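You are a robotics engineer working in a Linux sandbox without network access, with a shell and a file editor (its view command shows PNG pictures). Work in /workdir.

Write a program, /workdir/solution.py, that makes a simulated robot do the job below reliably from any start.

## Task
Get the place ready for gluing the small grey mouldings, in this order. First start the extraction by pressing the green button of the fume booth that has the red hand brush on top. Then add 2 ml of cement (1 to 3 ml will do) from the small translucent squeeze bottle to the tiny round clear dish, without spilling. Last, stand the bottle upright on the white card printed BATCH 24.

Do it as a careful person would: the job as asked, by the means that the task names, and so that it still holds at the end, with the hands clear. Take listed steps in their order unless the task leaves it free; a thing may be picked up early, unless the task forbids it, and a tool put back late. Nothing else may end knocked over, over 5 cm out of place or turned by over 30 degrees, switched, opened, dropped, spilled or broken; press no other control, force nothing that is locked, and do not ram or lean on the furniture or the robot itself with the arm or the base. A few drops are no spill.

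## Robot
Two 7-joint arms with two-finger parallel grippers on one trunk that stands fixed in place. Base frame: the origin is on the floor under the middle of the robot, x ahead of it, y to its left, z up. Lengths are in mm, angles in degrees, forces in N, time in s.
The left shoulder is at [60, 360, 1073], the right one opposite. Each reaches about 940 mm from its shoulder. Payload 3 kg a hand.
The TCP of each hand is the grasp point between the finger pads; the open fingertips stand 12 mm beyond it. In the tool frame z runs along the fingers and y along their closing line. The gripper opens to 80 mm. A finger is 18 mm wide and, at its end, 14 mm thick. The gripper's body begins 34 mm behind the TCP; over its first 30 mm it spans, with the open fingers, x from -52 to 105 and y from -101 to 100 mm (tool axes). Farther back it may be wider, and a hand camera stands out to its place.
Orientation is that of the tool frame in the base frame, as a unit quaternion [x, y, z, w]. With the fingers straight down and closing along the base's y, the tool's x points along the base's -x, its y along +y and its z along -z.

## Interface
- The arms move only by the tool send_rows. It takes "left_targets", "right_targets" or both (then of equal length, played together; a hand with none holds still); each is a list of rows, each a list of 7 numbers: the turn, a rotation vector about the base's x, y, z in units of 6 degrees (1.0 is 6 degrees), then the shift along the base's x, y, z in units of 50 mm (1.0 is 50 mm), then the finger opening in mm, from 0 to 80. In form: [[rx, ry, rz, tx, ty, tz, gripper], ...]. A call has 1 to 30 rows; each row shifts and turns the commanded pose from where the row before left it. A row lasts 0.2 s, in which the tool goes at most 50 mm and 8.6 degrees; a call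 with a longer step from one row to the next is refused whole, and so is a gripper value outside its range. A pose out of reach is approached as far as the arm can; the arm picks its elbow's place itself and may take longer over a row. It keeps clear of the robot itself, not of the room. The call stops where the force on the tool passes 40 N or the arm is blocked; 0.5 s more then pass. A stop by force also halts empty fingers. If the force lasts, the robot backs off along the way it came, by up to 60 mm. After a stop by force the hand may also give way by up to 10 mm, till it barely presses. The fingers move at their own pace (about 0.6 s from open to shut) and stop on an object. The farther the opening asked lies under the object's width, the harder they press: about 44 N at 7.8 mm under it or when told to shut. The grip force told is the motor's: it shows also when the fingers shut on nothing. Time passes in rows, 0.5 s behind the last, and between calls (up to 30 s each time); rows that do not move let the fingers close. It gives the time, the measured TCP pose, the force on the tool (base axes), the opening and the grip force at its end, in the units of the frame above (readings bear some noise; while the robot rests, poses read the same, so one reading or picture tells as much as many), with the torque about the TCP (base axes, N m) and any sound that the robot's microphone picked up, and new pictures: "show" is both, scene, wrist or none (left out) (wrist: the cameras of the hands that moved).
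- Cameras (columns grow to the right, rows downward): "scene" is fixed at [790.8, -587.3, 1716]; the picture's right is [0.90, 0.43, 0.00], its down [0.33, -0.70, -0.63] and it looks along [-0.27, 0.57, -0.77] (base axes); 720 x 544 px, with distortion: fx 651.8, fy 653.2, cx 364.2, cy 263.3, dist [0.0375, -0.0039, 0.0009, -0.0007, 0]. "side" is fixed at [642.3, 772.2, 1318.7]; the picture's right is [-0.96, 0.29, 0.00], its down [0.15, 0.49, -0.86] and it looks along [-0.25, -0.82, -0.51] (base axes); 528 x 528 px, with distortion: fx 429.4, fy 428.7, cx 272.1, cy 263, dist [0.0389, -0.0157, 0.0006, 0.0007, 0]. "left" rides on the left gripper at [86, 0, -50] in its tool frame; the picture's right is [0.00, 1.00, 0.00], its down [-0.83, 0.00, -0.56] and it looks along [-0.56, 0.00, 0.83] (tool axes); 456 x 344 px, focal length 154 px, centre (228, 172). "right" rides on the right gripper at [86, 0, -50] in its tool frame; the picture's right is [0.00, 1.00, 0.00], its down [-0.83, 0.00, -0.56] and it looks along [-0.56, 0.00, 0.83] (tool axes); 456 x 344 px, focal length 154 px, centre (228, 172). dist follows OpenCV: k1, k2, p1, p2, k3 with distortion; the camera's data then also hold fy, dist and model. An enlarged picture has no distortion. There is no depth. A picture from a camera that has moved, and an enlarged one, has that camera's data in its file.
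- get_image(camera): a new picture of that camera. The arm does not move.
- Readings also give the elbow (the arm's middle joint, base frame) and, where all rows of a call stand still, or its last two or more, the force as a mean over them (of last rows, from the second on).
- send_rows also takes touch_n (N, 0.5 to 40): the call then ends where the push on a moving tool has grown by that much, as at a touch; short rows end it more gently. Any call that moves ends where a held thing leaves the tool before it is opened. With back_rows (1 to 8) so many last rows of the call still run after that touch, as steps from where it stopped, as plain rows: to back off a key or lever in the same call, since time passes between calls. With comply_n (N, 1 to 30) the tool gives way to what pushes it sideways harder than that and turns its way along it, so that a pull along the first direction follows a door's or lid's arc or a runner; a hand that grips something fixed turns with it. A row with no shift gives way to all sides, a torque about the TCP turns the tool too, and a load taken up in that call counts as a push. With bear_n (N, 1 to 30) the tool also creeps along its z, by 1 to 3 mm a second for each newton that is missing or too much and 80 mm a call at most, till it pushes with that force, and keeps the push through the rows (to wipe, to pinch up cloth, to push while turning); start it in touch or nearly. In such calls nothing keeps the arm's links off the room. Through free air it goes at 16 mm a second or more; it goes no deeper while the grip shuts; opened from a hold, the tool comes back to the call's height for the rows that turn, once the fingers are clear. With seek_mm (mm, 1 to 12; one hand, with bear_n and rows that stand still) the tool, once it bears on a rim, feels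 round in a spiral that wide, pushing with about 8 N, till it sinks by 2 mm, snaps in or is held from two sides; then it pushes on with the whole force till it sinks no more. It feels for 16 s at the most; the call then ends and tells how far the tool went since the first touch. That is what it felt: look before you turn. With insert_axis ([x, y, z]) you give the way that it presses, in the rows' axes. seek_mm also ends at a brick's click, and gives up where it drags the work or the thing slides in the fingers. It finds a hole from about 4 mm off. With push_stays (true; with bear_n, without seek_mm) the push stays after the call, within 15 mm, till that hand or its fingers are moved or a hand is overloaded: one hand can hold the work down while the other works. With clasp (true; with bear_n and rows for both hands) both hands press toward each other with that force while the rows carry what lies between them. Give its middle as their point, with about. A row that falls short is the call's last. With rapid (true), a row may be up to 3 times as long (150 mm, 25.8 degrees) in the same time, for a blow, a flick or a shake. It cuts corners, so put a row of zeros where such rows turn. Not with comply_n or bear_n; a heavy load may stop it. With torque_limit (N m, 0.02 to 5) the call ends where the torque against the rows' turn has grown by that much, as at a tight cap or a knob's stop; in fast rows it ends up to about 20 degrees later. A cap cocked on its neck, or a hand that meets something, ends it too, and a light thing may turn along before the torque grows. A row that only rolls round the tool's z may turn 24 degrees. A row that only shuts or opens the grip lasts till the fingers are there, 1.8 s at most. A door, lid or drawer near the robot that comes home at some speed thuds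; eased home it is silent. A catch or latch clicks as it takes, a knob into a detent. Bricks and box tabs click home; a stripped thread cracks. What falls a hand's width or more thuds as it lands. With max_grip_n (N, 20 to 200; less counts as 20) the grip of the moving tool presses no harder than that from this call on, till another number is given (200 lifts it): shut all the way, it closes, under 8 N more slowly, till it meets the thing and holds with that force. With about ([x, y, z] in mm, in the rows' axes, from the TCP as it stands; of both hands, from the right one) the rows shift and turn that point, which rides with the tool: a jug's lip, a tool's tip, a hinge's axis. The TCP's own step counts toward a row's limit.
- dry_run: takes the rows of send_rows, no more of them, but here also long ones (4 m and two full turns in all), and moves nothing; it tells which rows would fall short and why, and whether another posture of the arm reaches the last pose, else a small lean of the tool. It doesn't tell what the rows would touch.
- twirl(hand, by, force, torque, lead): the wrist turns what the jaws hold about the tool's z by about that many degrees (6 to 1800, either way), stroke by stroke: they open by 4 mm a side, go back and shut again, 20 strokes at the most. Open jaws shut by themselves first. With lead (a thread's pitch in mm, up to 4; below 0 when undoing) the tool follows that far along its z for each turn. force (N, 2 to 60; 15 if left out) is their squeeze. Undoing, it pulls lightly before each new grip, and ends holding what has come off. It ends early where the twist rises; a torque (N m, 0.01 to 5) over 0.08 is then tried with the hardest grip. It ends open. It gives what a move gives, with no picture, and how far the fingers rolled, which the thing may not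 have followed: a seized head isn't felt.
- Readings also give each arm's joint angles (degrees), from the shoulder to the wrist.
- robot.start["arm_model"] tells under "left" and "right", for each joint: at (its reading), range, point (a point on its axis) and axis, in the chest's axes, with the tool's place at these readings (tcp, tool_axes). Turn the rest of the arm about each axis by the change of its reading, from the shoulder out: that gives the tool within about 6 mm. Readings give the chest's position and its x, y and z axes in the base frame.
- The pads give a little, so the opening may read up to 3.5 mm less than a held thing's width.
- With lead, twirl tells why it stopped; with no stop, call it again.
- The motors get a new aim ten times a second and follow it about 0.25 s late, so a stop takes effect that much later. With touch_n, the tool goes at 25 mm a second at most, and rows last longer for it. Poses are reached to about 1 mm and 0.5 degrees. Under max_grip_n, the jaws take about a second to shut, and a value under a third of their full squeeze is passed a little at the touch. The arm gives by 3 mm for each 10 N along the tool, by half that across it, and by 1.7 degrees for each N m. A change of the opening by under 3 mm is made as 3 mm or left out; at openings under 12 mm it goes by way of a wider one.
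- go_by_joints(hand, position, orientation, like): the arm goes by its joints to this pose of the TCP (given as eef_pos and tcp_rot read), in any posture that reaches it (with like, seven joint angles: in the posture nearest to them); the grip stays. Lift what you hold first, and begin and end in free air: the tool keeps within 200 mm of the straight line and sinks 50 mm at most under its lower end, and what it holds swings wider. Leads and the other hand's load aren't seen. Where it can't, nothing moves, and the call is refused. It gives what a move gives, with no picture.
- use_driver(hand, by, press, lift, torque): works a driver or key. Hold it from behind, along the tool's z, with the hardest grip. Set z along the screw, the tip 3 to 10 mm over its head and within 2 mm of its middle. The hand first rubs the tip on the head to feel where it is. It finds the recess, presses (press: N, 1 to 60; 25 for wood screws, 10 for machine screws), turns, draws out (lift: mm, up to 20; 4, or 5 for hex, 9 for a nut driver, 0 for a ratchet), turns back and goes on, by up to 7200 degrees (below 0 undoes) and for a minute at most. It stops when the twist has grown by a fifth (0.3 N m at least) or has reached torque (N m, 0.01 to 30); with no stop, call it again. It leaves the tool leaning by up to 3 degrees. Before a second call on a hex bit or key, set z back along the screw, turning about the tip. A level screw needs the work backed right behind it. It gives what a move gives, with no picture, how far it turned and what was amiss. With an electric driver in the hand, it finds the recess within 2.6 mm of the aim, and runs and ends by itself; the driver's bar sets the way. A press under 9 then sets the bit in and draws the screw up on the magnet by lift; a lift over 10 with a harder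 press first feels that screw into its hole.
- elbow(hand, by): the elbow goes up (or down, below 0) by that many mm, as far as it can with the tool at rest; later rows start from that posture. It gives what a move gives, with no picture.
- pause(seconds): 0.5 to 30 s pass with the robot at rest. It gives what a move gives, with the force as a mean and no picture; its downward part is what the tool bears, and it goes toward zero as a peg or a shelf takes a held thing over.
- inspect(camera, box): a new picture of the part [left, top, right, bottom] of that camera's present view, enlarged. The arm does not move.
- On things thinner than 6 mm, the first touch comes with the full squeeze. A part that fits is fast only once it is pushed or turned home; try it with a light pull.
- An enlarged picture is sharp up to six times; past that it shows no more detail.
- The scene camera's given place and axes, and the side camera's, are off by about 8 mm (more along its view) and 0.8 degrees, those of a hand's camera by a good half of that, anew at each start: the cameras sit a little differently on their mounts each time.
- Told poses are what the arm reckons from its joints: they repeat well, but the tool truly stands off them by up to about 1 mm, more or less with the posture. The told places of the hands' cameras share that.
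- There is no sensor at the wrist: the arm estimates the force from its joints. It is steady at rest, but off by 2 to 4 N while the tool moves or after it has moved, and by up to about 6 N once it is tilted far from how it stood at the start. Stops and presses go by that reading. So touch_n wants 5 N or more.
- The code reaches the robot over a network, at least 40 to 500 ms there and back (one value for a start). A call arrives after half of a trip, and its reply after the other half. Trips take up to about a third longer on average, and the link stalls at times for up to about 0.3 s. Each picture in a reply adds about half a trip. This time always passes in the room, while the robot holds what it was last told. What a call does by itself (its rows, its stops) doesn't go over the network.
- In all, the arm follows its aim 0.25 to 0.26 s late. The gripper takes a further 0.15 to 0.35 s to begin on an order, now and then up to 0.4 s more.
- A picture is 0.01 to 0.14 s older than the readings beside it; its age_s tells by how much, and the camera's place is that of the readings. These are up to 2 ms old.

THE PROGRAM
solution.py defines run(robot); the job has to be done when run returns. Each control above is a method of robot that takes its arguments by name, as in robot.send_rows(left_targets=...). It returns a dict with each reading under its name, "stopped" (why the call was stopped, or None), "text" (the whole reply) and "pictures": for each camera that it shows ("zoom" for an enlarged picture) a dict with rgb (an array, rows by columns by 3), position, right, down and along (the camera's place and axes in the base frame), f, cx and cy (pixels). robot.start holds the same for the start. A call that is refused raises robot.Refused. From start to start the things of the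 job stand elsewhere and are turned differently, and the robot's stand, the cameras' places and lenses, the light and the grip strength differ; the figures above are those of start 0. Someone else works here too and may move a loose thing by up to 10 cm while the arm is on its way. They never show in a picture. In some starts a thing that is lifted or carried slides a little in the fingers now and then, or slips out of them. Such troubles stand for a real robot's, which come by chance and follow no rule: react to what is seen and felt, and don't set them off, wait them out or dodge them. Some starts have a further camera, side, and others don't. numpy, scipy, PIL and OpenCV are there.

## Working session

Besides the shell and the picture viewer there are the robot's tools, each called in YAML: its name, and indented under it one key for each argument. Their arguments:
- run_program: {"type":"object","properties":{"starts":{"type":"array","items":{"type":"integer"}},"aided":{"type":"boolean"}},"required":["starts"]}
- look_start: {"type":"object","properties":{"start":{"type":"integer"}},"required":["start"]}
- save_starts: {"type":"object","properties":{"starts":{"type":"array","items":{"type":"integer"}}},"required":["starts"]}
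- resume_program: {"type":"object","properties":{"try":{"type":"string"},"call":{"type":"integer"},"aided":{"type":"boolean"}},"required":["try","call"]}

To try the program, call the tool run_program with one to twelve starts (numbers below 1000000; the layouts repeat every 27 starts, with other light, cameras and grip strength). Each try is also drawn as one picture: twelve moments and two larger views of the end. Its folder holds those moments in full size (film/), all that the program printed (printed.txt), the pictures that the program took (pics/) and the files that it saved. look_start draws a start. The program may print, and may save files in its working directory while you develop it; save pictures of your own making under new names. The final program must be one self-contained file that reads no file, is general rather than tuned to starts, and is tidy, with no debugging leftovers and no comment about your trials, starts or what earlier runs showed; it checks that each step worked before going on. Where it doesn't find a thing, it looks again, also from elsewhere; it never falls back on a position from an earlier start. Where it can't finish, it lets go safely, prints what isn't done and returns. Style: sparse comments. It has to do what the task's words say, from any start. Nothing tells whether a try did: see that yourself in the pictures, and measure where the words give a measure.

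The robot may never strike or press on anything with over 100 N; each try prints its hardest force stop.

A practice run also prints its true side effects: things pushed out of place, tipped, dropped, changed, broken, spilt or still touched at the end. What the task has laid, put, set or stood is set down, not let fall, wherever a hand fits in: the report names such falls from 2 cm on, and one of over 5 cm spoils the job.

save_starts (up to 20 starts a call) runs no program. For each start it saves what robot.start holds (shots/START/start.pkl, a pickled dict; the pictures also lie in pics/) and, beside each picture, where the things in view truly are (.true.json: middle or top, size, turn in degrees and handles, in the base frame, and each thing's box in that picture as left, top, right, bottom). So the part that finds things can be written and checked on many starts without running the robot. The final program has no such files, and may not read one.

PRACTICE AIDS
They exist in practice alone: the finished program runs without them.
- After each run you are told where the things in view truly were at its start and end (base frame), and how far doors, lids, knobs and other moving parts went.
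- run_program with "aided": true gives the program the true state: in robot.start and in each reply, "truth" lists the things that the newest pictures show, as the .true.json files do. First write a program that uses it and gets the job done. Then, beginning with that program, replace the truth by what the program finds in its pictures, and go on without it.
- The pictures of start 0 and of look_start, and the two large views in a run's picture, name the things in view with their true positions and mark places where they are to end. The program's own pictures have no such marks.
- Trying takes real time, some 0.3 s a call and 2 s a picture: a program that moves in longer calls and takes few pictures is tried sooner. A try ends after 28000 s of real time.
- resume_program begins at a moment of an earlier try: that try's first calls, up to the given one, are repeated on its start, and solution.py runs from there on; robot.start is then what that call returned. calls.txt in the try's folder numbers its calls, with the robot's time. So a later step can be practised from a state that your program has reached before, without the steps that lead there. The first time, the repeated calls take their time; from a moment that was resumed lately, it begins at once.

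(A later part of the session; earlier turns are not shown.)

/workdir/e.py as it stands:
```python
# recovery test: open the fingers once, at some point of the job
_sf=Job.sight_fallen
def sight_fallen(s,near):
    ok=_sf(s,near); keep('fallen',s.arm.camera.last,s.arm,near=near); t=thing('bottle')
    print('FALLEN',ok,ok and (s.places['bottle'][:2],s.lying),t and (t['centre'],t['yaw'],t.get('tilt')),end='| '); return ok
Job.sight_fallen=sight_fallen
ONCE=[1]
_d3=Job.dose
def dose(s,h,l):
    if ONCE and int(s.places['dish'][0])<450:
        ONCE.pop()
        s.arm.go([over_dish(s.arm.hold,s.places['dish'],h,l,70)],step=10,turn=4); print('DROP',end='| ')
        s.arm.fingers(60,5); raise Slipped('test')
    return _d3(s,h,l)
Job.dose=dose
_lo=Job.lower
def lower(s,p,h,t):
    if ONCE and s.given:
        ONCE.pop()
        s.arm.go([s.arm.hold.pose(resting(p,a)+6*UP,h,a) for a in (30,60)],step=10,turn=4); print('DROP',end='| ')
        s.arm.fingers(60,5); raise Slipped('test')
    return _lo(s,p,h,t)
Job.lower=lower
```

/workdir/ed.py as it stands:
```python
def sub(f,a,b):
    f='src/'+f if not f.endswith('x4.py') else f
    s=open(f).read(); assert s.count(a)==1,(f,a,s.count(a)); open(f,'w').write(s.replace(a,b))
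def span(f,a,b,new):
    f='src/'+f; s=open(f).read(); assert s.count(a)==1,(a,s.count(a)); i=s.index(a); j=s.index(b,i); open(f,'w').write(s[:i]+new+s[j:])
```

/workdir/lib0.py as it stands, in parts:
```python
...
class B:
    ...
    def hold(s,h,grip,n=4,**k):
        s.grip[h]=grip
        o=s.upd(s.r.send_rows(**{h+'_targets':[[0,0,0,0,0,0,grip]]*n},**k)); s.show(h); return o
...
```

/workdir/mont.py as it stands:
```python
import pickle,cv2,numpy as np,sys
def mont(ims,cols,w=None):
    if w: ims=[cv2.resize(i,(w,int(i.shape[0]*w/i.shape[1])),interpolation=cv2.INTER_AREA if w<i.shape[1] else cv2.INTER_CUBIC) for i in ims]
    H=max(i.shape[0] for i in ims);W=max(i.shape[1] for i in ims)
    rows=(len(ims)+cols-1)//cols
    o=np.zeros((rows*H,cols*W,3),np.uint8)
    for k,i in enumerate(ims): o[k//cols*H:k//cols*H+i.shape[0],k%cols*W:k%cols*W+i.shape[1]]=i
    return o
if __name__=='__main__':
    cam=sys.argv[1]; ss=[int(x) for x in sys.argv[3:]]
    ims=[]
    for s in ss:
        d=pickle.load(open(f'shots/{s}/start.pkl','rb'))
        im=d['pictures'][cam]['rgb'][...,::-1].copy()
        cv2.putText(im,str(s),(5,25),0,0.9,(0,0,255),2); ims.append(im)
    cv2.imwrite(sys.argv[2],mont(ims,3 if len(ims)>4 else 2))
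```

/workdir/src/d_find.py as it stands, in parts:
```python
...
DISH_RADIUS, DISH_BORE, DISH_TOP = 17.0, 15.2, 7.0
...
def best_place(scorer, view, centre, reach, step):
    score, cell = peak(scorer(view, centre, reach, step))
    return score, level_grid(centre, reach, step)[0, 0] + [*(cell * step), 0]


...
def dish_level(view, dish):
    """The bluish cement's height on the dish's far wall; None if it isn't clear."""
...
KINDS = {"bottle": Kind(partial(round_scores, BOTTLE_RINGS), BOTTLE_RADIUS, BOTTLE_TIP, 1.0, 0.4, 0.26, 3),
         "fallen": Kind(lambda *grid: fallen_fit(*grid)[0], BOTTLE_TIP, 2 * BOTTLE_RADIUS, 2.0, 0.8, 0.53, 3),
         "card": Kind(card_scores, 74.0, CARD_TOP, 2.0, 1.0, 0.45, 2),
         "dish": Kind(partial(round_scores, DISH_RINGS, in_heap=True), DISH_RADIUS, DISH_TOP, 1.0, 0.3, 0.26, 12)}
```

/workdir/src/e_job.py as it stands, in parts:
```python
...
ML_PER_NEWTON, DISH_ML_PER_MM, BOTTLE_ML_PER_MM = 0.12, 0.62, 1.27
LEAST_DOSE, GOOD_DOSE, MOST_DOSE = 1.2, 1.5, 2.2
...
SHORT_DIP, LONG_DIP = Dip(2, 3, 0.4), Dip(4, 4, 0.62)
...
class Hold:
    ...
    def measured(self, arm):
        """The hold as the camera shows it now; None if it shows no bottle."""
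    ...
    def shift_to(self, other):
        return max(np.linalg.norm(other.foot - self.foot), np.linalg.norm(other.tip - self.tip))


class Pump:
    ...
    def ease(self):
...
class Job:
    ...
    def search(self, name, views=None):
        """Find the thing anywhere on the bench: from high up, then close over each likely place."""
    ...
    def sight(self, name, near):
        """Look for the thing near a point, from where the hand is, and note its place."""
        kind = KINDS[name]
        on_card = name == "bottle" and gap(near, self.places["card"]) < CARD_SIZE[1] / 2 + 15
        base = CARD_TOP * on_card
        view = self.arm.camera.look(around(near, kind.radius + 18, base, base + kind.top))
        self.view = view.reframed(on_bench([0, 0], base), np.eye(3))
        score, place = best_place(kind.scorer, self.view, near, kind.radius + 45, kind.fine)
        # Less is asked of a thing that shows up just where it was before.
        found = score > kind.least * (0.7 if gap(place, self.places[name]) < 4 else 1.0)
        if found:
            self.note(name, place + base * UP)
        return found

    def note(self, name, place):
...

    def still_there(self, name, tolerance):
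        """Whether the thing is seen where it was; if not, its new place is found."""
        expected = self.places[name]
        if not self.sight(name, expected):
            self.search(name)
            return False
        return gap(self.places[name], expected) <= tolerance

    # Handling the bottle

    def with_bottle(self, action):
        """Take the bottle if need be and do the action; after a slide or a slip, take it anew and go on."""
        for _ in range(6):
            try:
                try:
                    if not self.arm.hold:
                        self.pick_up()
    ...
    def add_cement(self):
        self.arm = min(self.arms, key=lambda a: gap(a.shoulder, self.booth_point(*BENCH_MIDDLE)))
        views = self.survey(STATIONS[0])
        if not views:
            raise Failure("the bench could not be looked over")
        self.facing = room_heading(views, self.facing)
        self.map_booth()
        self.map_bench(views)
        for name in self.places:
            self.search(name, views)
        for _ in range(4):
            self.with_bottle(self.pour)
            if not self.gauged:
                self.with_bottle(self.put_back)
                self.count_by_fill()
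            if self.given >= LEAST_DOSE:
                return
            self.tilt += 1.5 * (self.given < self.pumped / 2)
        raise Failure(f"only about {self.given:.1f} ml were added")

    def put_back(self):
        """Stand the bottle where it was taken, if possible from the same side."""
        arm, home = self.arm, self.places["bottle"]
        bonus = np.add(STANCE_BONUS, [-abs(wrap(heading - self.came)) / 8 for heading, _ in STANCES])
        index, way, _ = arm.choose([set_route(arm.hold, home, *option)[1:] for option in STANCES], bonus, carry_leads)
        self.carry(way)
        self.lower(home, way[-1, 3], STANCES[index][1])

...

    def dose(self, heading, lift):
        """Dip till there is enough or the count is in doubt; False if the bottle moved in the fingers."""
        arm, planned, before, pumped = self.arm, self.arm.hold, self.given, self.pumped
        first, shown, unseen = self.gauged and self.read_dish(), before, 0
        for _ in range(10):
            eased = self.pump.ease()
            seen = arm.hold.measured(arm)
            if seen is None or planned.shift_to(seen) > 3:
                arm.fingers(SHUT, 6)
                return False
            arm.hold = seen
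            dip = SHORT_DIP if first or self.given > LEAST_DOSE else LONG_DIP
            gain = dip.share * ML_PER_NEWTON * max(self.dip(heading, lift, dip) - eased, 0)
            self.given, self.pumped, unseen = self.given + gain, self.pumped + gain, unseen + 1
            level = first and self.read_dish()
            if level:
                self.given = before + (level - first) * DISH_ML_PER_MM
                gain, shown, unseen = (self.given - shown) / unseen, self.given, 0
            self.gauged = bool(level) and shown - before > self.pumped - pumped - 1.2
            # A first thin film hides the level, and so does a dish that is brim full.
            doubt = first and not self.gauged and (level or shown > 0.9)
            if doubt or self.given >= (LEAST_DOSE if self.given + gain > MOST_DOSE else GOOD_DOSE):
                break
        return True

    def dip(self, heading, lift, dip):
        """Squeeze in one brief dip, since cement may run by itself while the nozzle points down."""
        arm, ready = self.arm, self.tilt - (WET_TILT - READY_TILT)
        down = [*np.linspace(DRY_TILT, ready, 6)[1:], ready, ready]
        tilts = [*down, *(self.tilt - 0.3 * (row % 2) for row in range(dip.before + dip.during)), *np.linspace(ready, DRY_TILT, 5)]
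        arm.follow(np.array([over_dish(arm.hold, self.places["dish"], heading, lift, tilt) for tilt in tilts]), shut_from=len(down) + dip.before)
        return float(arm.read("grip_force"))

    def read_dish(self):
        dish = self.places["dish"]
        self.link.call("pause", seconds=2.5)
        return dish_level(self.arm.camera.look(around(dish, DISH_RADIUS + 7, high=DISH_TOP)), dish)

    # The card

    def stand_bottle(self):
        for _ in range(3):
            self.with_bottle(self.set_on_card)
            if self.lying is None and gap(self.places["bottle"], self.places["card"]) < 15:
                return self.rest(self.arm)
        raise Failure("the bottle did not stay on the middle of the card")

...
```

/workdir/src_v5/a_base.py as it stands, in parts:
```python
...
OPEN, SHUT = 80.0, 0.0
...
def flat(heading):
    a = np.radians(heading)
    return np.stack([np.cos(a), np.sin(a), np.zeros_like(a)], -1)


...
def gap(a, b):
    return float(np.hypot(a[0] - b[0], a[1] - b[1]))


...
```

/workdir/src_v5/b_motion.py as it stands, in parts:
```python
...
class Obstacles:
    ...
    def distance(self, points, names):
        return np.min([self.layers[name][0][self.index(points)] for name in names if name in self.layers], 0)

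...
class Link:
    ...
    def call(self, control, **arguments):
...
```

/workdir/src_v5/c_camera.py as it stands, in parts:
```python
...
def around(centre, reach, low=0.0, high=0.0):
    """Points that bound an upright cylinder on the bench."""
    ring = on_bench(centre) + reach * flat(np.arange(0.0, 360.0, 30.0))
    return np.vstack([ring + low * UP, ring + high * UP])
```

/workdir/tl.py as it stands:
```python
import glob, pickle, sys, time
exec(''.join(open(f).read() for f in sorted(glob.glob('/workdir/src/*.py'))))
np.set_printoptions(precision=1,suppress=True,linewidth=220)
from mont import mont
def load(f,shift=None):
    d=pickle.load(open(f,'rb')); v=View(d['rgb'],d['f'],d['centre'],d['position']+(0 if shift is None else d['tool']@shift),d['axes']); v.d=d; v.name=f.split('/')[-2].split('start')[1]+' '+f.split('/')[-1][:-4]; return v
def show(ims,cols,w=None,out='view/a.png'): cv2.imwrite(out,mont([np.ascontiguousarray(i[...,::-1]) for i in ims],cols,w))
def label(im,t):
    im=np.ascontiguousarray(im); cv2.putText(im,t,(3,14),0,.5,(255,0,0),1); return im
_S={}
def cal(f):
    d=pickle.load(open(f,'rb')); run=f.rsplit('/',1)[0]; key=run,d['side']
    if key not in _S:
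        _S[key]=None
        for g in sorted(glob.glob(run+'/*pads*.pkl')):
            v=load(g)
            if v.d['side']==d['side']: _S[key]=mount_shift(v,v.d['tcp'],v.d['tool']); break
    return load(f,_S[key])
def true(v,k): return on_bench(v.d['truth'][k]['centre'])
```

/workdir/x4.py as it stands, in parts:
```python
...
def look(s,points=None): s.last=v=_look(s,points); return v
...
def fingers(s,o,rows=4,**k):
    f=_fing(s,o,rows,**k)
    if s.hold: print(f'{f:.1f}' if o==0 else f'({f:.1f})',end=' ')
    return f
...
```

```bash
cd /workdir && cat > t_mv.py <<'EOF'
import glob,pickle,numpy as np,collections,re
P=collections.defaultdict(list)
for r in sorted(glob.glob('runs/0*_start*')):
    n=int(r.split('start')[1])
    for k,least in (('bottle',.27),('dish',.3),('card',.5)):
        fs=sorted(glob.glob(f'{r}/*_{k}.pkl'))
        got=[]
        for f in fs:
            d=pickle.load(open(f,'rb'))
            if d.get('score',0)>least: got.append(d['place'][:2])
        for g in got[:2]: P[n%27,k].append((r[5:],g))
print(len({r.split('start')[1] for v in P.values() for r,_ in v}),'start numbers')
for key,v in sorted(P.items()):
    m=np.median([g for _,g in v],0)
    for r,g in v:
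        if np.linalg.norm(g-m)>9: print(key,r,g.round(),m.round(),len(v))
print({k[0]:len({r for r,_ in v}) for k,v in sorted(P.items()) if k[1]=='dish'})
EOF
python t_mv.py
```

```text
75 start numbers
(2, 'card') 027_start83 [352. 311.] [364. 299.] 22
(19, 'bottle') 059_start154 [459. 171.] [615. 403.] 4
{0: 3, 1: 8, 2: 12, 3: 5, 4: 6, 5: 6, 6: 5, 7: 9, 8: 4, 9: 3, 10: 2, 11: 2, 12: 2, 13: 2, 14: 4, 15: 2, 16: 3, 17: 2, 18: 2, 19: 2, 20: 3, 21: 3, 22: 2, 23: 4, 24: 3, 25: 3, 26: 4}
```

```bash
cd /workdir && cat > t_dl.py <<'EOF'
from tl import *
from multiprocessing import Pool
def one(f):
    v=load(f); p=v.d['place']; k=KINDS['dish']
    s,q=best_place(k.scorer,v,p,k.radius+45,k.fine)
    return s,gap(p,q),f
fs=[f for f in sorted(glob.glob('runs/0[56]?_*/*_level.pkl')) if int(f[5:8])>=54]
R=Pool(4).map(one,fs); S=np.array([r[:2] for r in R]); print(len(R),np.percentile(S,[0,1,5,25,50,95,99,100],axis=0).T.round(2).tolist())
ims=[]
for s,g,f in sorted(R)[:12]:
    v=load(f); ims.append(label(v.rgb,f[5:9]+v.name+' %.2f %.1f'%(s,g)))
show(ims,4,380)
EOF
nproc; python t_dl.py
```

```text
2
205 [[0.24, 0.27, 0.3, 0.36, 0.42, 0.55, 0.59, 0.68], [0.03, 0.06, 0.21, 0.39, 0.65, 1.86, 2.65, 3.12]]
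```

View /workdir/view/a.png

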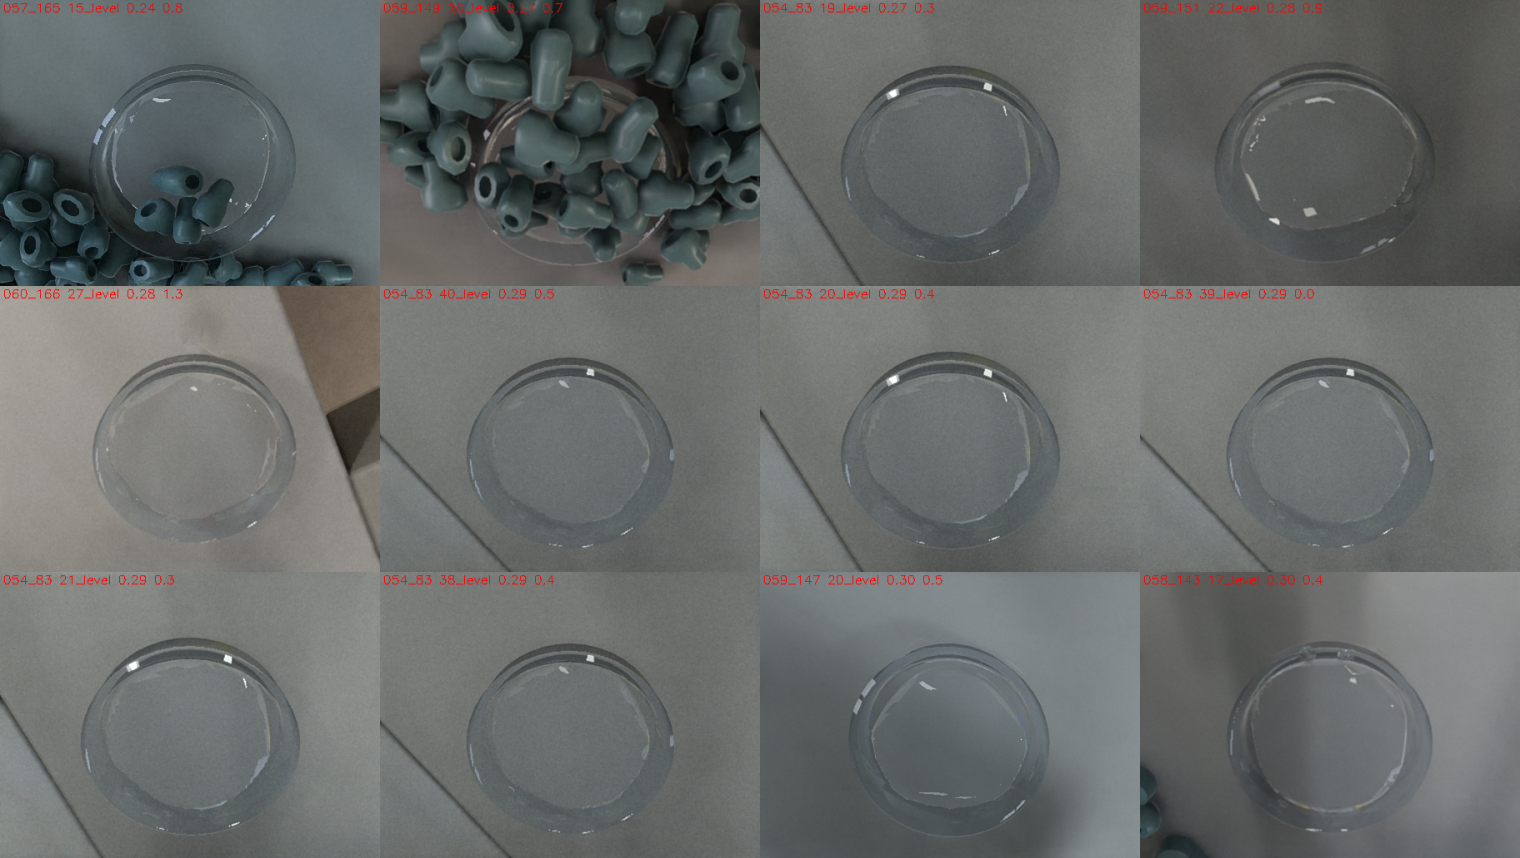

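```bash
cd /workdir && python - <<'EOF'
from ed import *
span('e_job.py','    def dose(self','    def dip(self','''    def dose(self, heading, lift):
        """Dip till there is enough or the count is in doubt; False if the dish or the held bottle has moved."""
        arm, planned, before, pumped = self.arm, self.arm.hold, self.given, self.pumped
        there, level = self.read_dish()
        first, shown, unseen = self.gauged and level, before, 0
        for _ in range(10):
            eased = self.pump.ease()
            seen = arm.hold.measured(arm)
            if not there or seen is None or planned.shift_to(seen) > 3:
                arm.fingers(SHUT, 6)
                return False
            arm.hold = seen
            dip = SHORT_DIP if first or self.given > LEAST_DOSE else LONG_DIP
            gain = dip.share * ML_PER_NEWTON * max(self.dip(heading, lift, dip) - eased, 0)
            self.given, self.pumped, unseen = self.given + gain, self.pumped + gain, unseen + 1
            there, level = self.read_dish()
            if first and level:
                self.given = before + (level - first) * DISH_ML_PER_MM
                gain, shown, unseen = (self.given - shown) / unseen, self.given, 0
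            self.gauged = not unseen and shown - before > self.pumped - pumped - 1.2
            # A first thin film hides the level, and so does a dish that is brim full.
            doubt = first and not self.gauged and (level or shown > 0.9)
            if doubt or self.given >= (LEAST_DOSE if self.given + gain > MOST_DOSE else GOOD_DOSE):
                break
        return True

''')
span('e_job.py','    def read_dish(self','    # The card','''    def read_dish(self):
        """Whether the dish is still under the nozzle, and the cement's level in it."""
        dish, kind = self.places["dish"], KINDS["dish"]
        self.link.call("pause", seconds=2.5)
        view = self.arm.camera.look(around(dish, DISH_RADIUS + 7, high=DISH_TOP))
        score, place = best_place(kind.scorer, view, dish, 2 * DISH_RADIUS, kind.fine)
        there = score > SEEN_AGAIN * kind.least and gap(place, dish) < 5
        return there, dish_level(view, dish) if there else None

''')
sub('e_job.py','''        # Less is asked of a thing that shows up just where it was before.
        found = score > kind.least * (0.7 if''','''        found = score > kind.least * (SEEN_AGAIN if''')
sub('d_find.py','''0.3, 0.26, 12)}
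''','''0.3, 0.26, 12)}
SEEN_AGAIN = 0.7  # the share of that score which will do where the thing was seen before
''')
sub('e_job.py','''        for name in self.places:
''','''        # The bottle may be moved meanwhile, so it is looked at again before the hand comes down.
        for name in ("bottle", "card", "dish", "bottle"):
''')
open('e.py','w').write('''
# falsify the remembered places once, as if the things had been moved
_pu=Job.pick_up; ONCE=[1]
def pick_up(s):
    if ONCE:
        ONCE.pop(); r=np.random.default_rng(int(s.button[0]*100))
        for n,d in (('card',r.uniform(40,100)),('dish',r.uniform(30,100)),('bottle',r.uniform(15,35))):
            for _ in range(30):
                p=s.places[n]+d*flat(r.uniform(0,360))
                if s.obstacles.distance(p,('tray','bin','sill','unseen')+(('bottle',) if n!='bottle' else ()))>60: break
            s.note(n,p); print('FAKE',n[0],int(d),end=' ')
    return _pu(s)
Job.pick_up=pick_up
''')
EOF
python build.py dev.py x4.py e.py
```

```text
(no output)
```

run_program:
  starts: [170,171,172,173,174]
  aided: true

```text
start 170: the program ran to its end; ended at 101 s after 57 calls; force stops 0; side effects: none; picture: runs/064_start170/film.png
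truly, at the start (base frame, mm): green start button of the left fume booth middle [894.0, -263.0, 898.0], slid to -0.0 (shut 0.0, open 4.0); squeeze bottle of plastic cement middle [609.0, 203.0, 791.0], turned 43.0 degrees; clear cement dish middle [810.0, 221.0, 753.0], turned 3.0 degrees; batch card middle [415.0, 310.0, 751.0], turned 154.0 degrees; plain-headed moulding middle [700.0, 227.0, 754.0], turned -65.0 degrees; cone peg middle [636.0, 154.0, 752.0], turned 150.0 degrees; cone peg middle [652.0, 151.0, 752.0], turned 160.0 degrees; red stop button of the left fume booth middle [894.0, -269.0, 985.0], slid to -0.0 (shut 0.0, open 4.0); cone peg middle [659.0, 113.0, 752.0], turned -140.0 degrees; sheet of paper with paint spots middle [958.0, 355.0, 1060.0], its own corners [[904.0, 406.0, 1060.0], [912.0, 296.0, 1060.0], [1012.0, 303.0, 1060.0], [1004.0, 413.0, 1060.0]], 100% lying open; cone peg middle [732.0, 77.0, 752.0], turned 50.0 degrees; crumpled tape scrap middle [807.0, 135.0, 753.0], turned -125.0 degrees; plate moulding middle [845.0, 249.0, 752.0], turned 80.0 degrees; plate moulding middle [844.0, 267.0, 752.0], turned -30.0 degrees; plain-headed moulding middle [850.0, 231.0, 754.0], turned 110.0 degrees; blue dispensing needle middle [798.0, 118.0, 753.0], turned -148.0 degrees
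truly, at the end (base frame, mm): green start button of the left fume booth middle [894.0, -263.0, 898.0], slid to -0.0 (shut 0.0, open 4.0); squeeze bottle of plastic cement middle [610.0, 202.0, 791.0], turned 43.0 degrees; clear cement dish middle [810.0, 221.0, 753.0], turned 3.0 degrees; batch card middle [415.0, 310.0, 751.0], turned 154.0 degrees
truly, parts that move: green start button of the left fume booth slides from 0 (shut) to 4 (open) mm: -0 at the start, -0 to 3.5 on the way, -0 at the end; red stop button of the left fume booth slides from 0 (shut) to 4 (open) mm: -0 at the start, -0 to -0 on the way, -0 at the end; fan speed knob of the left fume booth turns from 0 (shut) to 120 (open) degrees: 0 at the start, 0 to 0 on the way, 0 at the end
survey| 47 b 0.59 e0.7 | 52 c 0.74 e0.7 | 60 d 0.73 e0.8 | 66 b 0.45 e0.9 | FAKE c 89 FAKE d 89 FAKE b 20 68 b 0.35 e0.4 d20| 70 b 0.33 e1.2 | FILL 24.5| .17.2 .NOWAY| .NOWAY| .Not done: adding the cement, standing the bottle on the card; the bottle cannot be brought over the dish.
ASIDE| notouch -0.8| .94 b 0.31 e1.4 |

start 171: the program ran to its end; ended at 355 s after 176 calls; force stops 0; side effects: none; picture: runs/064_start171/film.png
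truly, at the start (base frame, mm): green start button of the left fume booth middle [794.0, -163.0, 898.0], slid to -0.0 (shut 0.0, open 4.0); squeeze bottle of plastic cement middle [461.0, 362.0, 791.0], turned 138.0 degrees; clear cement dish middle [420.0, 270.0, 753.0], turned -88.0 degrees; batch card middle [310.0, 366.0, 751.0], turned 4.0 degrees; red stop button of the left fume booth middle [794.0, -169.0, 985.0], slid to -0.0 (shut 0.0, open 4.0); fan speed knob of the left fume booth middle [791.0, -169.0, 820.0], turned to 0.0 degrees (shut 0.0, open 120.0); sheet of paper with paint spots middle [858.0, 455.0, 1060.0], its own corners [[804.0, 506.0, 1060.0], [812.0, 397.0, 1060.0], [912.0, 404.0, 1060.0], [904.0, 513.0, 1060.0]], 100% lying open; black-headed moulding middle [627.0, 2.0, 754.0], turned -80.0 degrees; black-headed moulding middle [604.0, -5.0, 754.0], turned 80.0 degrees; black-headed moulding middle [638.0, 13.0, 754.0], turned -60.0 degrees; black-headed moulding middle [656.0, 18.0, 754.0], turned 30.0 degrees; black-headed moulding middle [592.0, 13.0, 754.0], turned -130.0 degrees; black-headed moulding middle [674.0, 33.0, 754.0], turned -30.0 degrees; black-headed moulding middle [578.0, 29.0, 754.0], turned 170.0 degrees; black-headed moulding middle [682.0, 50.0, 754.0], turned -15.0 degrees; plain-headed moulding middle [600.0, 327.0, 754.0], turned -65.0 degrees
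truly, at the end (base frame, mm): green start button of the left fume booth middle [794.0, -163.0, 898.0], slid to -0.0 (shut 0.0, open 4.0); squeeze bottle of plastic cement middle [310.0, 366.0, 794.0], turned -51.0 degrees; clear cement dish middle [420.0, 270.0, 753.0], turned -88.0 degrees; batch card middle [310.0, 366.0, 751.0], turned 4.0 degrees
truly, parts that move: green start button of the left fume booth slides from 0 (shut) to 4 (open) mm: -0 at the start, -0 to 3.8 on the way, -0 at the end; red stop button of the left fume booth slides from 0 (shut) to 4 (open) mm: -0 at the start, -0 to -0 on the way, -0 at the end; fan speed knob of the left fume booth turns from 0 (shut) to 120 (open) degrees: 0 at the start, 0 to 0 on the way, 0 at the end
survey| 55 b 0.38 e1.4 | 60 c 0.68 e0.5 | 66 d 0.68 e1.3 | 73 b 0.54 e0.7 | FAKE c 85 FAKE d 61 FAKE b 30 78 b 0.35 e0.8 d30| 88 b 0.35 e0.5 | FILL 24.15| .19.7 ....h2.7 p67 [-34.6   0.   17.4]|..122 d NO 0.14 e0.7 d61| survey| 144 d 0.71 e0.9 | h9.3 p58 [-32.7   0.2  26.7]|ASIDE| notouch -0.3| .163 b 0.34 e0.7 | 168 b 0.31 e1.0 | .19.8 .....196 d 0.70 e0.5 | 
DOSE h-255 l4 L 4.6| (10.1) 19.5 (12.9) .>19.4 L None| (12.7) .>19.7 L None| (13.5) .>20.1 L 6.2| (12.7) .>19.4 L 6.6| (12.6) .>19.8 L 6.8| (13.0) .>19.9 L 7.8| given 1.98/1.96| ......302 c NO 0.31 e43.6 d44| survey| 322 c 0.69 e0.6 | ..328 c 0.61 e0.3 | ..touch 0.6| .345 b 0.33 e0.3 | 351 b 0.33 e0.5 | FILL 22.6| byfill 1.97| Done: the extraction is on, about 2.0 ml were added, and the bottle stands on the card.

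start 172: the program ran to its end; ended at 237 s after 162 calls; force stops 0; side effects: none; picture: runs/064_start172/film.png
truly, at the start (base frame, mm): green start button of the left fume booth middle [894.0, -163.0, 898.0], slid to -0.0 (shut 0.0, open 4.0); squeeze bottle of plastic cement middle [622.0, 393.0, 791.0], turned 19.0 degrees; clear cement dish middle [784.0, 321.0, 753.0], turned 58.0 degrees; batch card middle [528.0, 222.0, 751.0], turned -87.0 degrees; cone peg middle [636.0, 254.0, 752.0], turned 150.0 degrees; cone peg middle [656.0, 270.0, 752.0], turned -70.0 degrees; cone peg middle [652.0, 251.0, 752.0], turned 160.0 degrees; cone peg middle [644.0, 238.0, 752.0], turned -30.0 degrees; cone peg middle [636.0, 223.0, 752.0], turned 70.0 degrees; cone peg middle [670.0, 272.0, 752.0], turned 10.0 degrees; cone peg middle [665.0, 245.0, 752.0], turned -10.0 degrees; cone peg middle [657.0, 231.0, 752.0], turned 25.0 degrees; cone peg middle [682.0, 258.0, 752.0], turned -120.0 degrees; cone peg middle [659.0, 213.0, 752.0], turned -140.0 degrees; cone peg middle [680.0, 242.0, 752.0], turned 110.0 degrees; plain-headed moulding middle [700.0, 327.0, 754.0], turned -65.0 degrees
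truly, at the end (base frame, mm): green start button of the left fume booth middle [894.0, -163.0, 898.0], slid to -0.0 (shut 0.0, open 4.0); squeeze bottle of plastic cement middle [527.0, 220.0, 794.0], turned 153.0 degrees; clear cement dish middle [784.0, 321.0, 753.0], turned 58.0 degrees; batch card middle [528.0, 222.0, 751.0], turned -87.0 degrees
truly, parts that move: green start button of the left fume booth slides from 0 (shut) to 4 (open) mm: -0 at the start, -0 to 3.7 on the way, -0 at the end; red stop button of the left fume booth slides from 0 (shut) to 4 (open) mm: -0 at the start, -0 to -0 on the way, -0 at the end; fan speed knob of the left fume booth turns from 0 (shut) to 120 (open) degrees: 0 at the start, 0 to 0 on the way, 0 at the end; thumb key of the lighter slides from 0 (shut) to 5 (open) mm: -0 at the start, -0 to -0 on the way, -0 at the end
survey| 40 b 0.58 e1.5 | 44 c 0.69 e0.7 | 51 d 0.76 e0.7 | 57 b 0.49 e1.0 | FAKE c 43 FAKE d 98 FAKE b 28 60 b 0.37 e0.8 d30| 61 b 0.43 e0.8 | FILL 24.2| .19.0 ........84 d NO 0.10 e137.0 d54| survey| 99 d 0.74 e1.0 | ...107 d 0.75 e0.3 | 
DOSE h75 l0 L 4.6| (10.2) 19.3 (10.3) 18.9 (13.1) .>19.7 L None| (12.7) .>19.4 L None| (12.8) .>19.4 L 6.1| (13.4) .>19.8 L 6.8| (13.0) .>19.8 L 7.0| (12.6) .>19.6 L 7.5| given 1.80/1.92| .....193 c NO 0.44 e1.1 d45| survey| 208 c 0.70 e0.9 | ...216 c 0.67 e1.5 | ..touch 0.3| .228 b 0.41 e0.6 | 233 b 0.40 e0.8 | FILL 22.6| byfill 2.03| Done: the extraction is on, about 1.8 ml were added, and the bottle stands on the card.

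start 173: the program ran to its end; ended at 324 s after 237 calls; force stops 0; side effects: none; picture: runs/064_start173/film.png
truly, at the start (base frame, mm): green start button of the left fume booth middle [794.0, -163.0, 898.0], slid to -0.0 (shut 0.0, open 4.0); squeeze bottle of plastic cement middle [548.0, 447.0, 791.0], turned 179.0 degrees; clear cement dish middle [561.0, 377.0, 753.0], turned -178.0 degrees; batch card middle [331.0, 387.0, 751.0], turned 129.0 degrees; red stop button of the left fume booth middle [794.0, -169.0, 985.0], slid to -0.0 (shut 0.0, open 4.0); plain-headed moulding middle [600.0, 327.0, 754.0], turned -65.0 degrees; big blue parts bin middle [589.0, -257.0, 790.0], turned -95.0 degrees; fan speed knob of the left fume booth middle [791.0, -169.0, 820.0], turned to 0.0 degrees (shut 0.0, open 120.0); cone peg middle [570.0, 272.0, 752.0], turned 10.0 degrees; cone peg middle [536.0, 254.0, 752.0], turned 150.0 degrees; sheet of paper with paint spots middle [858.0, 455.0, 1060.0], its own corners [[804.0, 506.0, 1060.0], [812.0, 396.0, 1060.0], [912.0, 403.0, 1060.0], [904.0, 513.0, 1060.0]], 100% lying open; black-headed moulding middle [604.0, -5.0, 754.0], turned 80.0 degrees; black-headed moulding middle [592.0, 13.0, 754.0], turned -130.0 degrees; cone peg middle [557.0, 231.0, 752.0], turned 25.0 degrees; black-headed moulding middle [578.0, 29.0, 754.0], turned 170.0 degrees; black-headed moulding middle [656.0, 18.0, 754.0], turned 30.0 degrees
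truly, at the end (base frame, mm): green start button of the left fume booth middle [794.0, -163.0, 898.0], slid to -0.0 (shut 0.0, open 4.0); squeeze bottle of plastic cement middle [331.0, 387.0, 794.0], turned 25.0 degrees; clear cement dish middle [561.0, 377.0, 753.0], turned -178.0 degrees; batch card middle [331.0, 387.0, 751.0], turned 129.0 degrees
truly, parts that move: green start button of the left fume booth slides from 0 (shut) to 4 (open) mm: -0 at the start, -0 to 3.7 on the way, -0 at the end; red stop button of the left fume booth slides from 0 (shut) to 4 (open) mm: -0 at the start, -0 to -0 on the way, -0 at the end; fan speed knob of the left fume booth turns from 0 (shut) to 120 (open) degrees: 0 at the start, 0 to 0 on the way, 0 at the end; thumb key of the lighter slides from 0 (shut) to 5 (open) mm: -0 at the start, -0 to -0 on the way, -0 at the end
survey| 40 b 0.58 e0.4 | 44 c 0.70 e0.3 | 49 d 0.78 e0.1 | 54 b 0.57 e0.3 | FAKE c 65 FAKE d 71 FAKE b 25 59 b 0.31 e1.9 d24| 60 b 0.36 e1.6 | FILL 24.7| .18.6 j+0.2 .j+0.0 .....82 d NO 0.09 e121.5 d53| survey| 96 d 0.78 e0.5 | .....h6.3 p61 [-33.    0.2  23. ]|..116 d 0.75 e0.1 | 
DOSE h120 l0 L 4.6| (7.9) 18.9 (10.0) 18.9 (12.4) .>19.1 L None| (12.3) .>18.8 L 6.1| (12.3) .>18.8 L 6.3| (12.1) .>19.2 L 6.8| (12.4) h4.3 p57 [-31.7   0.2  26.1]|18.9 given 1.36/1.29| h4.2 p57 [-31.7   0.2  26. ]|ASIDE| notouch -0.6| .187 b 0.38 e1.0 | 191 b 0.39 e2.0 | .18.6 h11.0 p65 [-44.3   0.1  21.8]|ASIDE| touch 0.1| .205 b 0.39 e1.3 d18| 207 b 0.37 e1.2 | .18.8 ...j+0.4 ..225 d 0.71 e0.8 | 
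DOSE h120 l0 L 6.3| (7.7) 18.8 (9.9) 18.3 (12.2) .>19.1 L 7.5| given 2.11/1.62| h5.4 p60 [-32.5   0.2  22.4]|.....h4.0 p64 [-35.1   0.2  21.5]|263 c NO 0.38 e0.2 d66| survey| 275 c 0.72 e0.5 | h6.4 p58 [-32.3   0.2  27.3]|ASIDE| notouch -0.3| .289 b 0.41 e0.7 | 292 b 0.38 e1.3 | .19.7 ....304 c 0.60 e0.6 | ..touch -0.4| .315 b 0.34 e0.4 | 320 b 0.36 e0.6 | FILL 23.35| byfill 1.71| Done: the extraction is on, about 2.1 ml were added, and the bottle stands on the card.

start 174: the program ran to its end; ended at 230 s after 170 calls; force stops 0; side effects: none; picture: runs/064_start174/film.png
truly, at the start (base frame, mm): green start button of the left fume booth middle [894.0, -213.0, 898.0], slid to -0.0 (shut 0.0, open 4.0); squeeze bottle of plastic cement middle [593.0, 116.0, 791.0], turned 45.0 degrees; clear cement dish middle [677.0, 122.0, 753.0], turned -152.0 degrees; batch card middle [468.0, 440.0, 751.0], turned 100.0 degrees; red stop button of the left fume booth middle [894.0, -219.0, 985.0], slid to -0.0 (shut 0.0, open 4.0); plain-headed moulding middle [700.0, 277.0, 754.0], turned -65.0 degrees; cone peg middle [656.0, 220.0, 752.0], turned -70.0 degrees; cone peg middle [670.0, 221.0, 752.0], turned 10.0 degrees; cone peg middle [636.0, 204.0, 752.0], turned 150.0 degrees; cone peg middle [652.0, 201.0, 752.0], turned 160.0 degrees; cone peg middle [682.0, 208.0, 752.0], turned -120.0 degrees; cone peg middle [665.0, 195.0, 752.0], turned -10.0 degrees; cone peg middle [644.0, 187.0, 752.0], turned -30.0 degrees; cone peg middle [680.0, 192.0, 752.0], turned 110.0 degrees; cone peg middle [657.0, 181.0, 752.0], turned 25.0 degrees; cone peg middle [636.0, 173.0, 752.0], turned 70.0 degrees
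truly, at the end (base frame, mm): green start button of the left fume booth middle [894.0, -213.0, 898.0], slid to -0.0 (shut 0.0, open 4.0); squeeze bottle of plastic cement middle [468.0, 441.0, 794.0], turned -82.0 degrees; clear cement dish middle [677.0, 122.0, 753.0], turned -152.0 degrees; batch card middle [468.0, 440.0, 751.0], turned 100.0 degrees
truly, parts that move: green start button of the left fume booth slides from 0 (shut) to 4 (open) mm: -0 at the start, -0 to 3.4 on the way, -0 at the end; red stop button of the left fume booth slides from 0 (shut) to 4 (open) mm: -0 at the start, -0 to -0 on the way, -0 at the end; fan speed knob of the left fume booth turns from 0 (shut) to 120 (open) degrees: 0 at the start, 0 to 0 on the way, 0 at the end; thumb key of the lighter slides from 0 (shut) to 5 (open) mm: -0 at the start, -0 to -0 on the way, -0 at the end
survey| 42 b 0.57 e1.1 | 48 c 0.71 e0.6 | 55 d 0.79 e0.6 | 60 b 0.48 e0.5 | FAKE c 79 FAKE d 95 FAKE b 18 64 b 0.41 e0.5 d18| 66 b 0.37 e1.0 | FILL 24.55| .18.0 .......84 d NO 0.07 e140.0 d50| survey| 97 d 0.79 e0.4 | h5.7 p73 [-35.8  -0.1  10.1]|........121 d 0.84 e0.9 | 
DOSE h45 l0 L 4.0| (7.8) 18.9 (12.1) .>19.0 L None| (12.4) .>18.9 L None| (12.0) .>18.9 L 5.3| (12.5) .>18.6 L 6.5| given 1.55/1.27| ..........189 c NO 0.23 e1.7 d82| survey| 203 c 0.73 e1.0 | ...210 c 0.58 e0.4 | ..touch 0.0| .222 b 0.37 e0.7 | 227 b 0.37 e0.4 | FILL 23.5| byfill 1.33| Done: the extraction is on, about 1.6 ml were added, and the bottle stands on the card.
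```

```bash
cd /workdir && python - <<'EOF'
from ed import *
span('e_job.py','    def still_there(self','    # Handling the bottle','''    def still_there(self, name, tolerance):
        """Whether the thing is seen where it was; if not, its new place is found, with the hand empty."""
        expected, held = self.places[name], self.arm.hold
        if self.sight(name, expected):
            return gap(self.places[name], expected) <= tolerance
        if held:
            self.put_back()
        self.search(name)
        if held:
            self.pick_up()
        return False

''')
EOF
python build.py dev.py x4.py e.py
```

```text
(no output)
```

run_program:
  starts: [171,175,176]
  aided: true

```text
start 171: the program ran to its end; ended at 437 s after 201 calls; force stops 0; side effects: none; picture: runs/065_start171/film.png
truly, at the start (base frame, mm): green start button of the left fume booth middle [794.0, -163.0, 898.0], slid to -0.0 (shut 0.0, open 4.0); squeeze bottle of plastic cement middle [461.0, 362.0, 791.0], turned 138.0 degrees; clear cement dish middle [420.0, 270.0, 753.0], turned -88.0 degrees; batch card middle [310.0, 366.0, 751.0], turned 4.0 degrees; red stop button of the left fume booth middle [794.0, -169.0, 985.0], slid to -0.0 (shut 0.0, open 4.0); fan speed knob of the left fume booth middle [791.0, -169.0, 820.0], turned to 0.0 degrees (shut 0.0, open 120.0); sheet of paper with paint spots middle [858.0, 455.0, 1060.0], its own corners [[804.0, 506.0, 1060.0], [812.0, 397.0, 1060.0], [912.0, 404.0, 1060.0], [904.0, 513.0, 1060.0]], 100% lying open; black-headed moulding middle [627.0, 2.0, 754.0], turned -80.0 degrees; black-headed moulding middle [604.0, -5.0, 754.0], turned 80.0 degrees; black-headed moulding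 middle [638.0, 13.0, 754.0], turned -60.0 degrees; black-headed moulding middle [656.0, 18.0, 754.0], turned 30.0 degrees; black-headed moulding middle [592.0, 13.0, 754.0], turned -130.0 degrees; black-headed moulding middle [674.0, 33.0, 754.0], turned -30.0 degrees; black-headed moulding middle [578.0, 29.0, 754.0], turned 170.0 degrees; black-headed moulding middle [682.0, 50.0, 754.0], turned -15.0 degrees; plain-headed moulding middle [600.0, 327.0, 754.0], turned -65.0 degrees
truly, at the end (base frame, mm): green start button of the left fume booth middle [794.0, -163.0, 898.0], slid to -0.0 (shut 0.0, open 4.0); squeeze bottle of plastic cement middle [359.0, 393.0, 794.0], turned 5.0 degrees; clear cement dish middle [420.0, 270.0, 753.0], turned -88.0 degrees; batch card middle [359.0, 393.0, 751.0], turned 4.0 degrees
truly, parts that move: green start button of the left fume booth slides from 0 (shut) to 4 (open) mm: -0 at the start, -0 to 3.7 on the way, -0 at the end; red stop button of the left fume booth slides from 0 (shut) to 4 (open) mm: -0 at the start, -0 to -0 on the way, -0 at the end; fan speed knob of the left fume booth turns from 0 (shut) to 120 (open) degrees: 0 at the start, 0 to 0 on the way, 0 at the end
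survey| 53 b 0.37 e1.1 | 58 c 0.69 e0.9 | 64 d 0.70 e0.9 | 70 b 0.51 e0.8 | FAKE c 71 FAKE d 90 FAKE b 16 75 b 0.36 e0.9 d17| 80 b 0.32 e0.3 | FILL 23.95| .19.5 .NOWAY| .h18.6 p66 [-52.2   0.2  20.8]|ASIDE| touch 2.7| h2.5 p66 [-54.5  -0.   21.9]|128 b 0.38 e0.6 | 132 b 0.33 e0.3 | .18.6 .NOWAY| .....181 d NO 0.08 e97.1 d11| ....touch 0.3| .208 b 0.34 e0.7 | survey| 227 d 0.70 e0.7 | 232 b 0.37 e0.3 | .19.4 ...h3.9 p71 [-36.8   0.1  12.1]|..262 d 0.72 e0.7 | 
DOSE h-270 l4 L 4.4| (10.0) 19.7 (10.1) 19.5 (13.1) .>19.5 L None| (12.7) .>19.5 L None| (13.2) .>20.2 L 6.1| (12.8) .>19.3 L 7.2| given 1.74/1.28| ..h3.3 p74 [-37.6   0.1  10.5]|ASIDE| touch -0.9| .356 b 0.30 e0.8 | 360 b 0.42 e1.2 | .19.6 h10.6 p66 [-43.1   0.7  20.9]|ASIDE| touch 0.3| .384 b 0.42 e0.6 d15| 386 b 0.41 e0.5 | .19.6 ....405 c 0.65 e0.4 d21| .410 c 0.61 e0.7 | ..touch 0.1| .427 b 0.32 e0.6 | 432 b 0.33 e1.0 | FILL 23.15| byfill 1.02| Done: the extraction is on, about 1.7 ml were added, and the bottle stands on the card.

start 175: the program ran to its end; ended at 290 s after 200 calls; force stops 0; side effects: none; picture: runs/065_start175/film.png
truly, at the start (base frame, mm): green start button of the left fume booth middle [844.0, -263.0, 898.0], slid to -0.0 (shut 0.0, open 4.0); squeeze bottle of plastic cement middle [596.0, 289.0, 791.0], turned -151.0 degrees; clear cement dish middle [507.0, 90.0, 753.0], turned -92.0 degrees; batch card middle [387.0, 335.0, 751.0], turned 67.0 degrees; red stop button of the left fume booth middle [844.0, -269.0, 985.0], slid to -0.0 (shut 0.0, open 4.0); big blue parts bin middle [639.0, -357.0, 790.0], turned -95.0 degrees; cone peg middle [586.0, 154.0, 752.0], turned 150.0 degrees; cone peg middle [606.0, 170.0, 752.0], turned -70.0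 degrees; plain-headed moulding middle [650.0, 227.0, 754.0], turned -65.0 degrees; cone peg middle [602.0, 151.0, 752.0], turned 160.0 degrees; cone peg middle [620.0, 171.0, 752.0], turned 10.0 degrees; cone peg middle [594.0, 137.0, 752.0], turned -30.0 degrees; cone peg middle [632.0, 158.0, 752.0], turned -120.0 degrees; cone peg middle [615.0, 145.0, 752.0], turned -10.0 degrees; fan speed knob of the left fume booth middle [841.0, -269.0, 820.0], turned to 0.0 degrees (shut 0.0, open 120.0); cone peg middle [586.0, 123.0, 752.0], turned 70.0 degrees
truly, at the end (base frame, mm): green start button of the left fume booth middle [844.0, -263.0, 898.0], slid to -0.0 (shut 0.0, open 4.0); squeeze bottle of plastic cement middle [387.0, 334.0, 794.0], turned -90.0 degrees; clear cement dish middle [507.0, 90.0, 753.0], turned -92.0 degrees; batch card middle [387.0, 335.0, 751.0], turned 67.0 degrees
truly, parts that move: green start button of the left fume booth slides from 0 (shut) to 4 (open) mm: -0 at the start, -0 to 3.5 on the way, -0 at the end; red stop button of the left fume booth slides from 0 (shut) to 4 (open) mm: -0 at the start, -0 to -0 on the way, -0 at the end; fan speed knob of the left fume booth turns from 0 (shut) to 120 (open) degrees: 0 at the start, 0 to 0 on the way, 0 at the end
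survey| 41 b 0.55 e1.1 | 45 c 0.73 e1.0 | 51 d 0.77 e1.1 | 57 b 0.52 e0.8 | FAKE c 65 FAKE d 54 FAKE b 24 63 b 0.31 e0.6 d26| 64 b 0.34 e0.6 | FILL 24.25| .20.5 ...........93 d NO 0.16 e1.2 d53| ......notouch 0.6| .113 b 0.31 e0.5 | survey| 126 d 0.77 e0.8 | 132 b 0.32 e1.0 | .20.3 h2.8 p69 [-36.    0.6  13.4]|h2.7 p73 [-37.3   0.5  11.1]|....157 d 0.71 e0.5 | 
DOSE h180 l0 L 4.8| (13.1) .>20.8 L None| (13.0) .>20.3 L None| (13.4) .>20.0 L 6.8| (13.7) .>20.5 L 7.1| (13.4) .>20.2 L 7.9| given 1.92/1.69| h2.7 p75 [-37.6   0.5  11.3]|ASIDE| notouch -0.9| .226 b 0.43 e0.4 | 230 b 0.38 e0.5 | .20.7 h18.5 p66 [-50.9   0.3  22.5]|ASIDE| touch 3.1| h2.5 p66 [-53.2   0.5  23.6]|247 b 0.39 e0.8 | 249 b 0.36 e0.7 | .20.6 .....266 c 0.54 e0.3 d67| ..270 c 0.63 e0.5 | ..notouch 0.0| .281 b 0.37 e0.2 | 286 b 0.38 e0.4 | FILL 22.6| byfill 2.10| Done: the extraction is on, about 1.9 ml were added, and the bottle stands on the card.

start 176: the program ran to its end; ended at 485 s after 262 calls; force stops 0; side effects: none; picture: runs/065_start176/film.png
truly, at the start (base frame, mm): green start button of the left fume booth middle [844.0, -163.0, 898.0], slid to -0.0 (shut 0.0, open 4.0); squeeze bottle of plastic cement middle [585.0, 164.0, 791.0], turned 124.0 degrees; clear cement dish middle [649.0, 461.0, 753.0], turned 143.0 degrees; batch card middle [388.0, 247.0, 751.0], turned 77.0 degrees; red stop button of the left fume booth middle [844.0, -169.0, 985.0], slid to -0.0 (shut 0.0, open 4.0); big blue parts bin middle [639.0, -257.0, 790.0], turned -95.0 degrees; cone peg middle [586.0, 254.0, 752.0], turned 150.0 degrees; cone peg middle [594.0, 238.0, 752.0], turned -30.0 degrees; cone peg middle [606.0, 270.0, 752.0], turned -70.0 degrees; cone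 peg middle [586.0, 223.0, 752.0], turned 70.0 degrees; cone peg middle [602.0, 251.0, 752.0], turned 160.0 degrees; cone peg middle [607.0, 231.0, 752.0], turned 25.0 degrees; cone peg middle [620.0, 272.0, 752.0], turned 10.0 degrees; cone peg middle [615.0, 245.0, 752.0], turned -10.0 degrees; cone peg middle [609.0, 213.0, 752.0], turned -140.0 degrees; cone peg middle [632.0, 258.0, 752.0], turned -120.0 degrees
truly, at the end (base frame, mm): green start button of the left fume booth middle [844.0, -163.0, 898.0], slid to -0.0 (shut 0.0, open 4.0); squeeze bottle of plastic cement middle [388.0, 250.0, 794.0], turned 80.0 degrees; clear cement dish middle [649.0, 461.0, 753.0], turned 143.0 degrees; batch card middle [388.0, 247.0, 751.0], turned 77.0 degrees
truly, parts that move: green start button of the left fume booth slides from 0 (shut) to 4 (open) mm: -0 at the start, -0 to 3.7 on the way, -0 at the end; red stop button of the left fume booth slides from 0 (shut) to 4 (open) mm: -0 at the start, -0 to -0 on the way, -0 at the end; fan speed knob of the left fume booth turns from 0 (shut) to 120 (open) degrees: 0 at the start, 0 to 0 on the way, 0 at the end
survey| 51 b 0.52 e2.2 | 55 c 0.68 e2.0 | 63 d 0.53 e1.2 | 69 b 0.40 e3.2 | FAKE c 74 FAKE d 30 FAKE b 29 75 b 0.28 e1.6 d31| 77 b 0.31 e2.5 | FILL 24.25| h3.2 p66 [-34.3   0.5  18.1]|19.2 .......109 d 0.49 e1.0 d29| .....124 d 0.47 e0.2 | 
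DOSE h30 l0 L None| (10.2) 18.9 (10.5) 19.4 (13.2) .>19.3 (13.2) .19.0 given 0.45/0.45| ....174 d 0.28 e0.5 | 
DOSE h30 l0 (13.5) .19.3 given 0.45/0.45| ...201 d 0.27 e0.3 | 
DOSE h30 l0 (13.7) .19.6 given 0.45/0.45| ...229 d 0.27 e0.6 | 
DOSE h30 l4 (13.7) .19.6 given 0.45/0.45| ...256 d 0.29 e0.9 | 
DOSE h60 l8 (13.1) .20.0 given 0.45/0.45| ...281 d 0.29 e0.4 | 
DOSE h60 l8 L None| (13.5) .>19.6 L None| (13.5) .>19.5 L None| (13.5) .>19.1 L None| given 1.62/1.62| .....notouch -1.0| .358 b 0.32 e1.9 | 363 b 0.32 e2.1 | FILL 23.3| 365 b 0.33 e1.4 | .18.6 ......387 c NO 0.28 e2.0 d79| .....notouch -0.8| .410 b 0.33 e1.6 | survey| 429 c 0.71 e2.3 | 435 b 0.33 e1.8 | .19.6 .......458 c 0.56 e2.9 | ..notouch -0.6| .474 b 0.34 e1.0 | 480 b 0.32 e1.4 | FILL 23.15| byfill 1.40| Done: the extraction is on, about 1.4 ml were added, and the bottle stands on the card.
```

```bash
cd /workdir && python - <<'EOF'
from tl import *
import json
last=None
for f in sorted(glob.glob('runs/065_start171/*.pkl'),key=lambda f:int(f.split('/')[-1].split('_')[0])):
    d=pickle.load(open(f,'rb')); c=d['truth']['card']; c=c and c['centre']
    if c!=last: print(f,c,d['truth']['bottle']['centre'],d['tcp'])
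    last=c
EOF
grep -n -B1 -A1 "pause" runs/065_start176/calls.txt | cut -c1-90 | head -30
```

```text
runs/065_start171/01_survey.pkl [310.0, 366.0, 751.0] [461.0, 362.0, 791.0] [ 628.7  205.6 1132.8]
runs/065_start171/57_hold.pkl [359.0, 393.0, 751.0] [440.0, 327.0, 791.0] [440.4 327.  788.4]
70-70 128.8 s send_rows
71:71 132.3 s pause
72-72 132.7 s inspect
--
79-79 149.1 s send_rows
80:80 152.5 s pause
81-81 152.9 s inspect
--
94-94 178.8 s send_rows
95:95 182.2 s pause
96-96 182.6 s inspect
--
107-107 206.6 s send_rows
108:108 210.0 s pause
109-109 210.4 s inspect
--
120-120 234.1 s send_rows
121:121 237.4 s pause
122-122 237.8 s inspect
--
133-133 260.7 s send_rows
134:134 264.1 s pause
135-135 264.5 s inspect
--
146-146 286.4 s send_rows
147:147 289.8 s pause
148-148 290.2 s inspect
--
151-151 298.2 s send_rows
152:152 301.5 s pause
```

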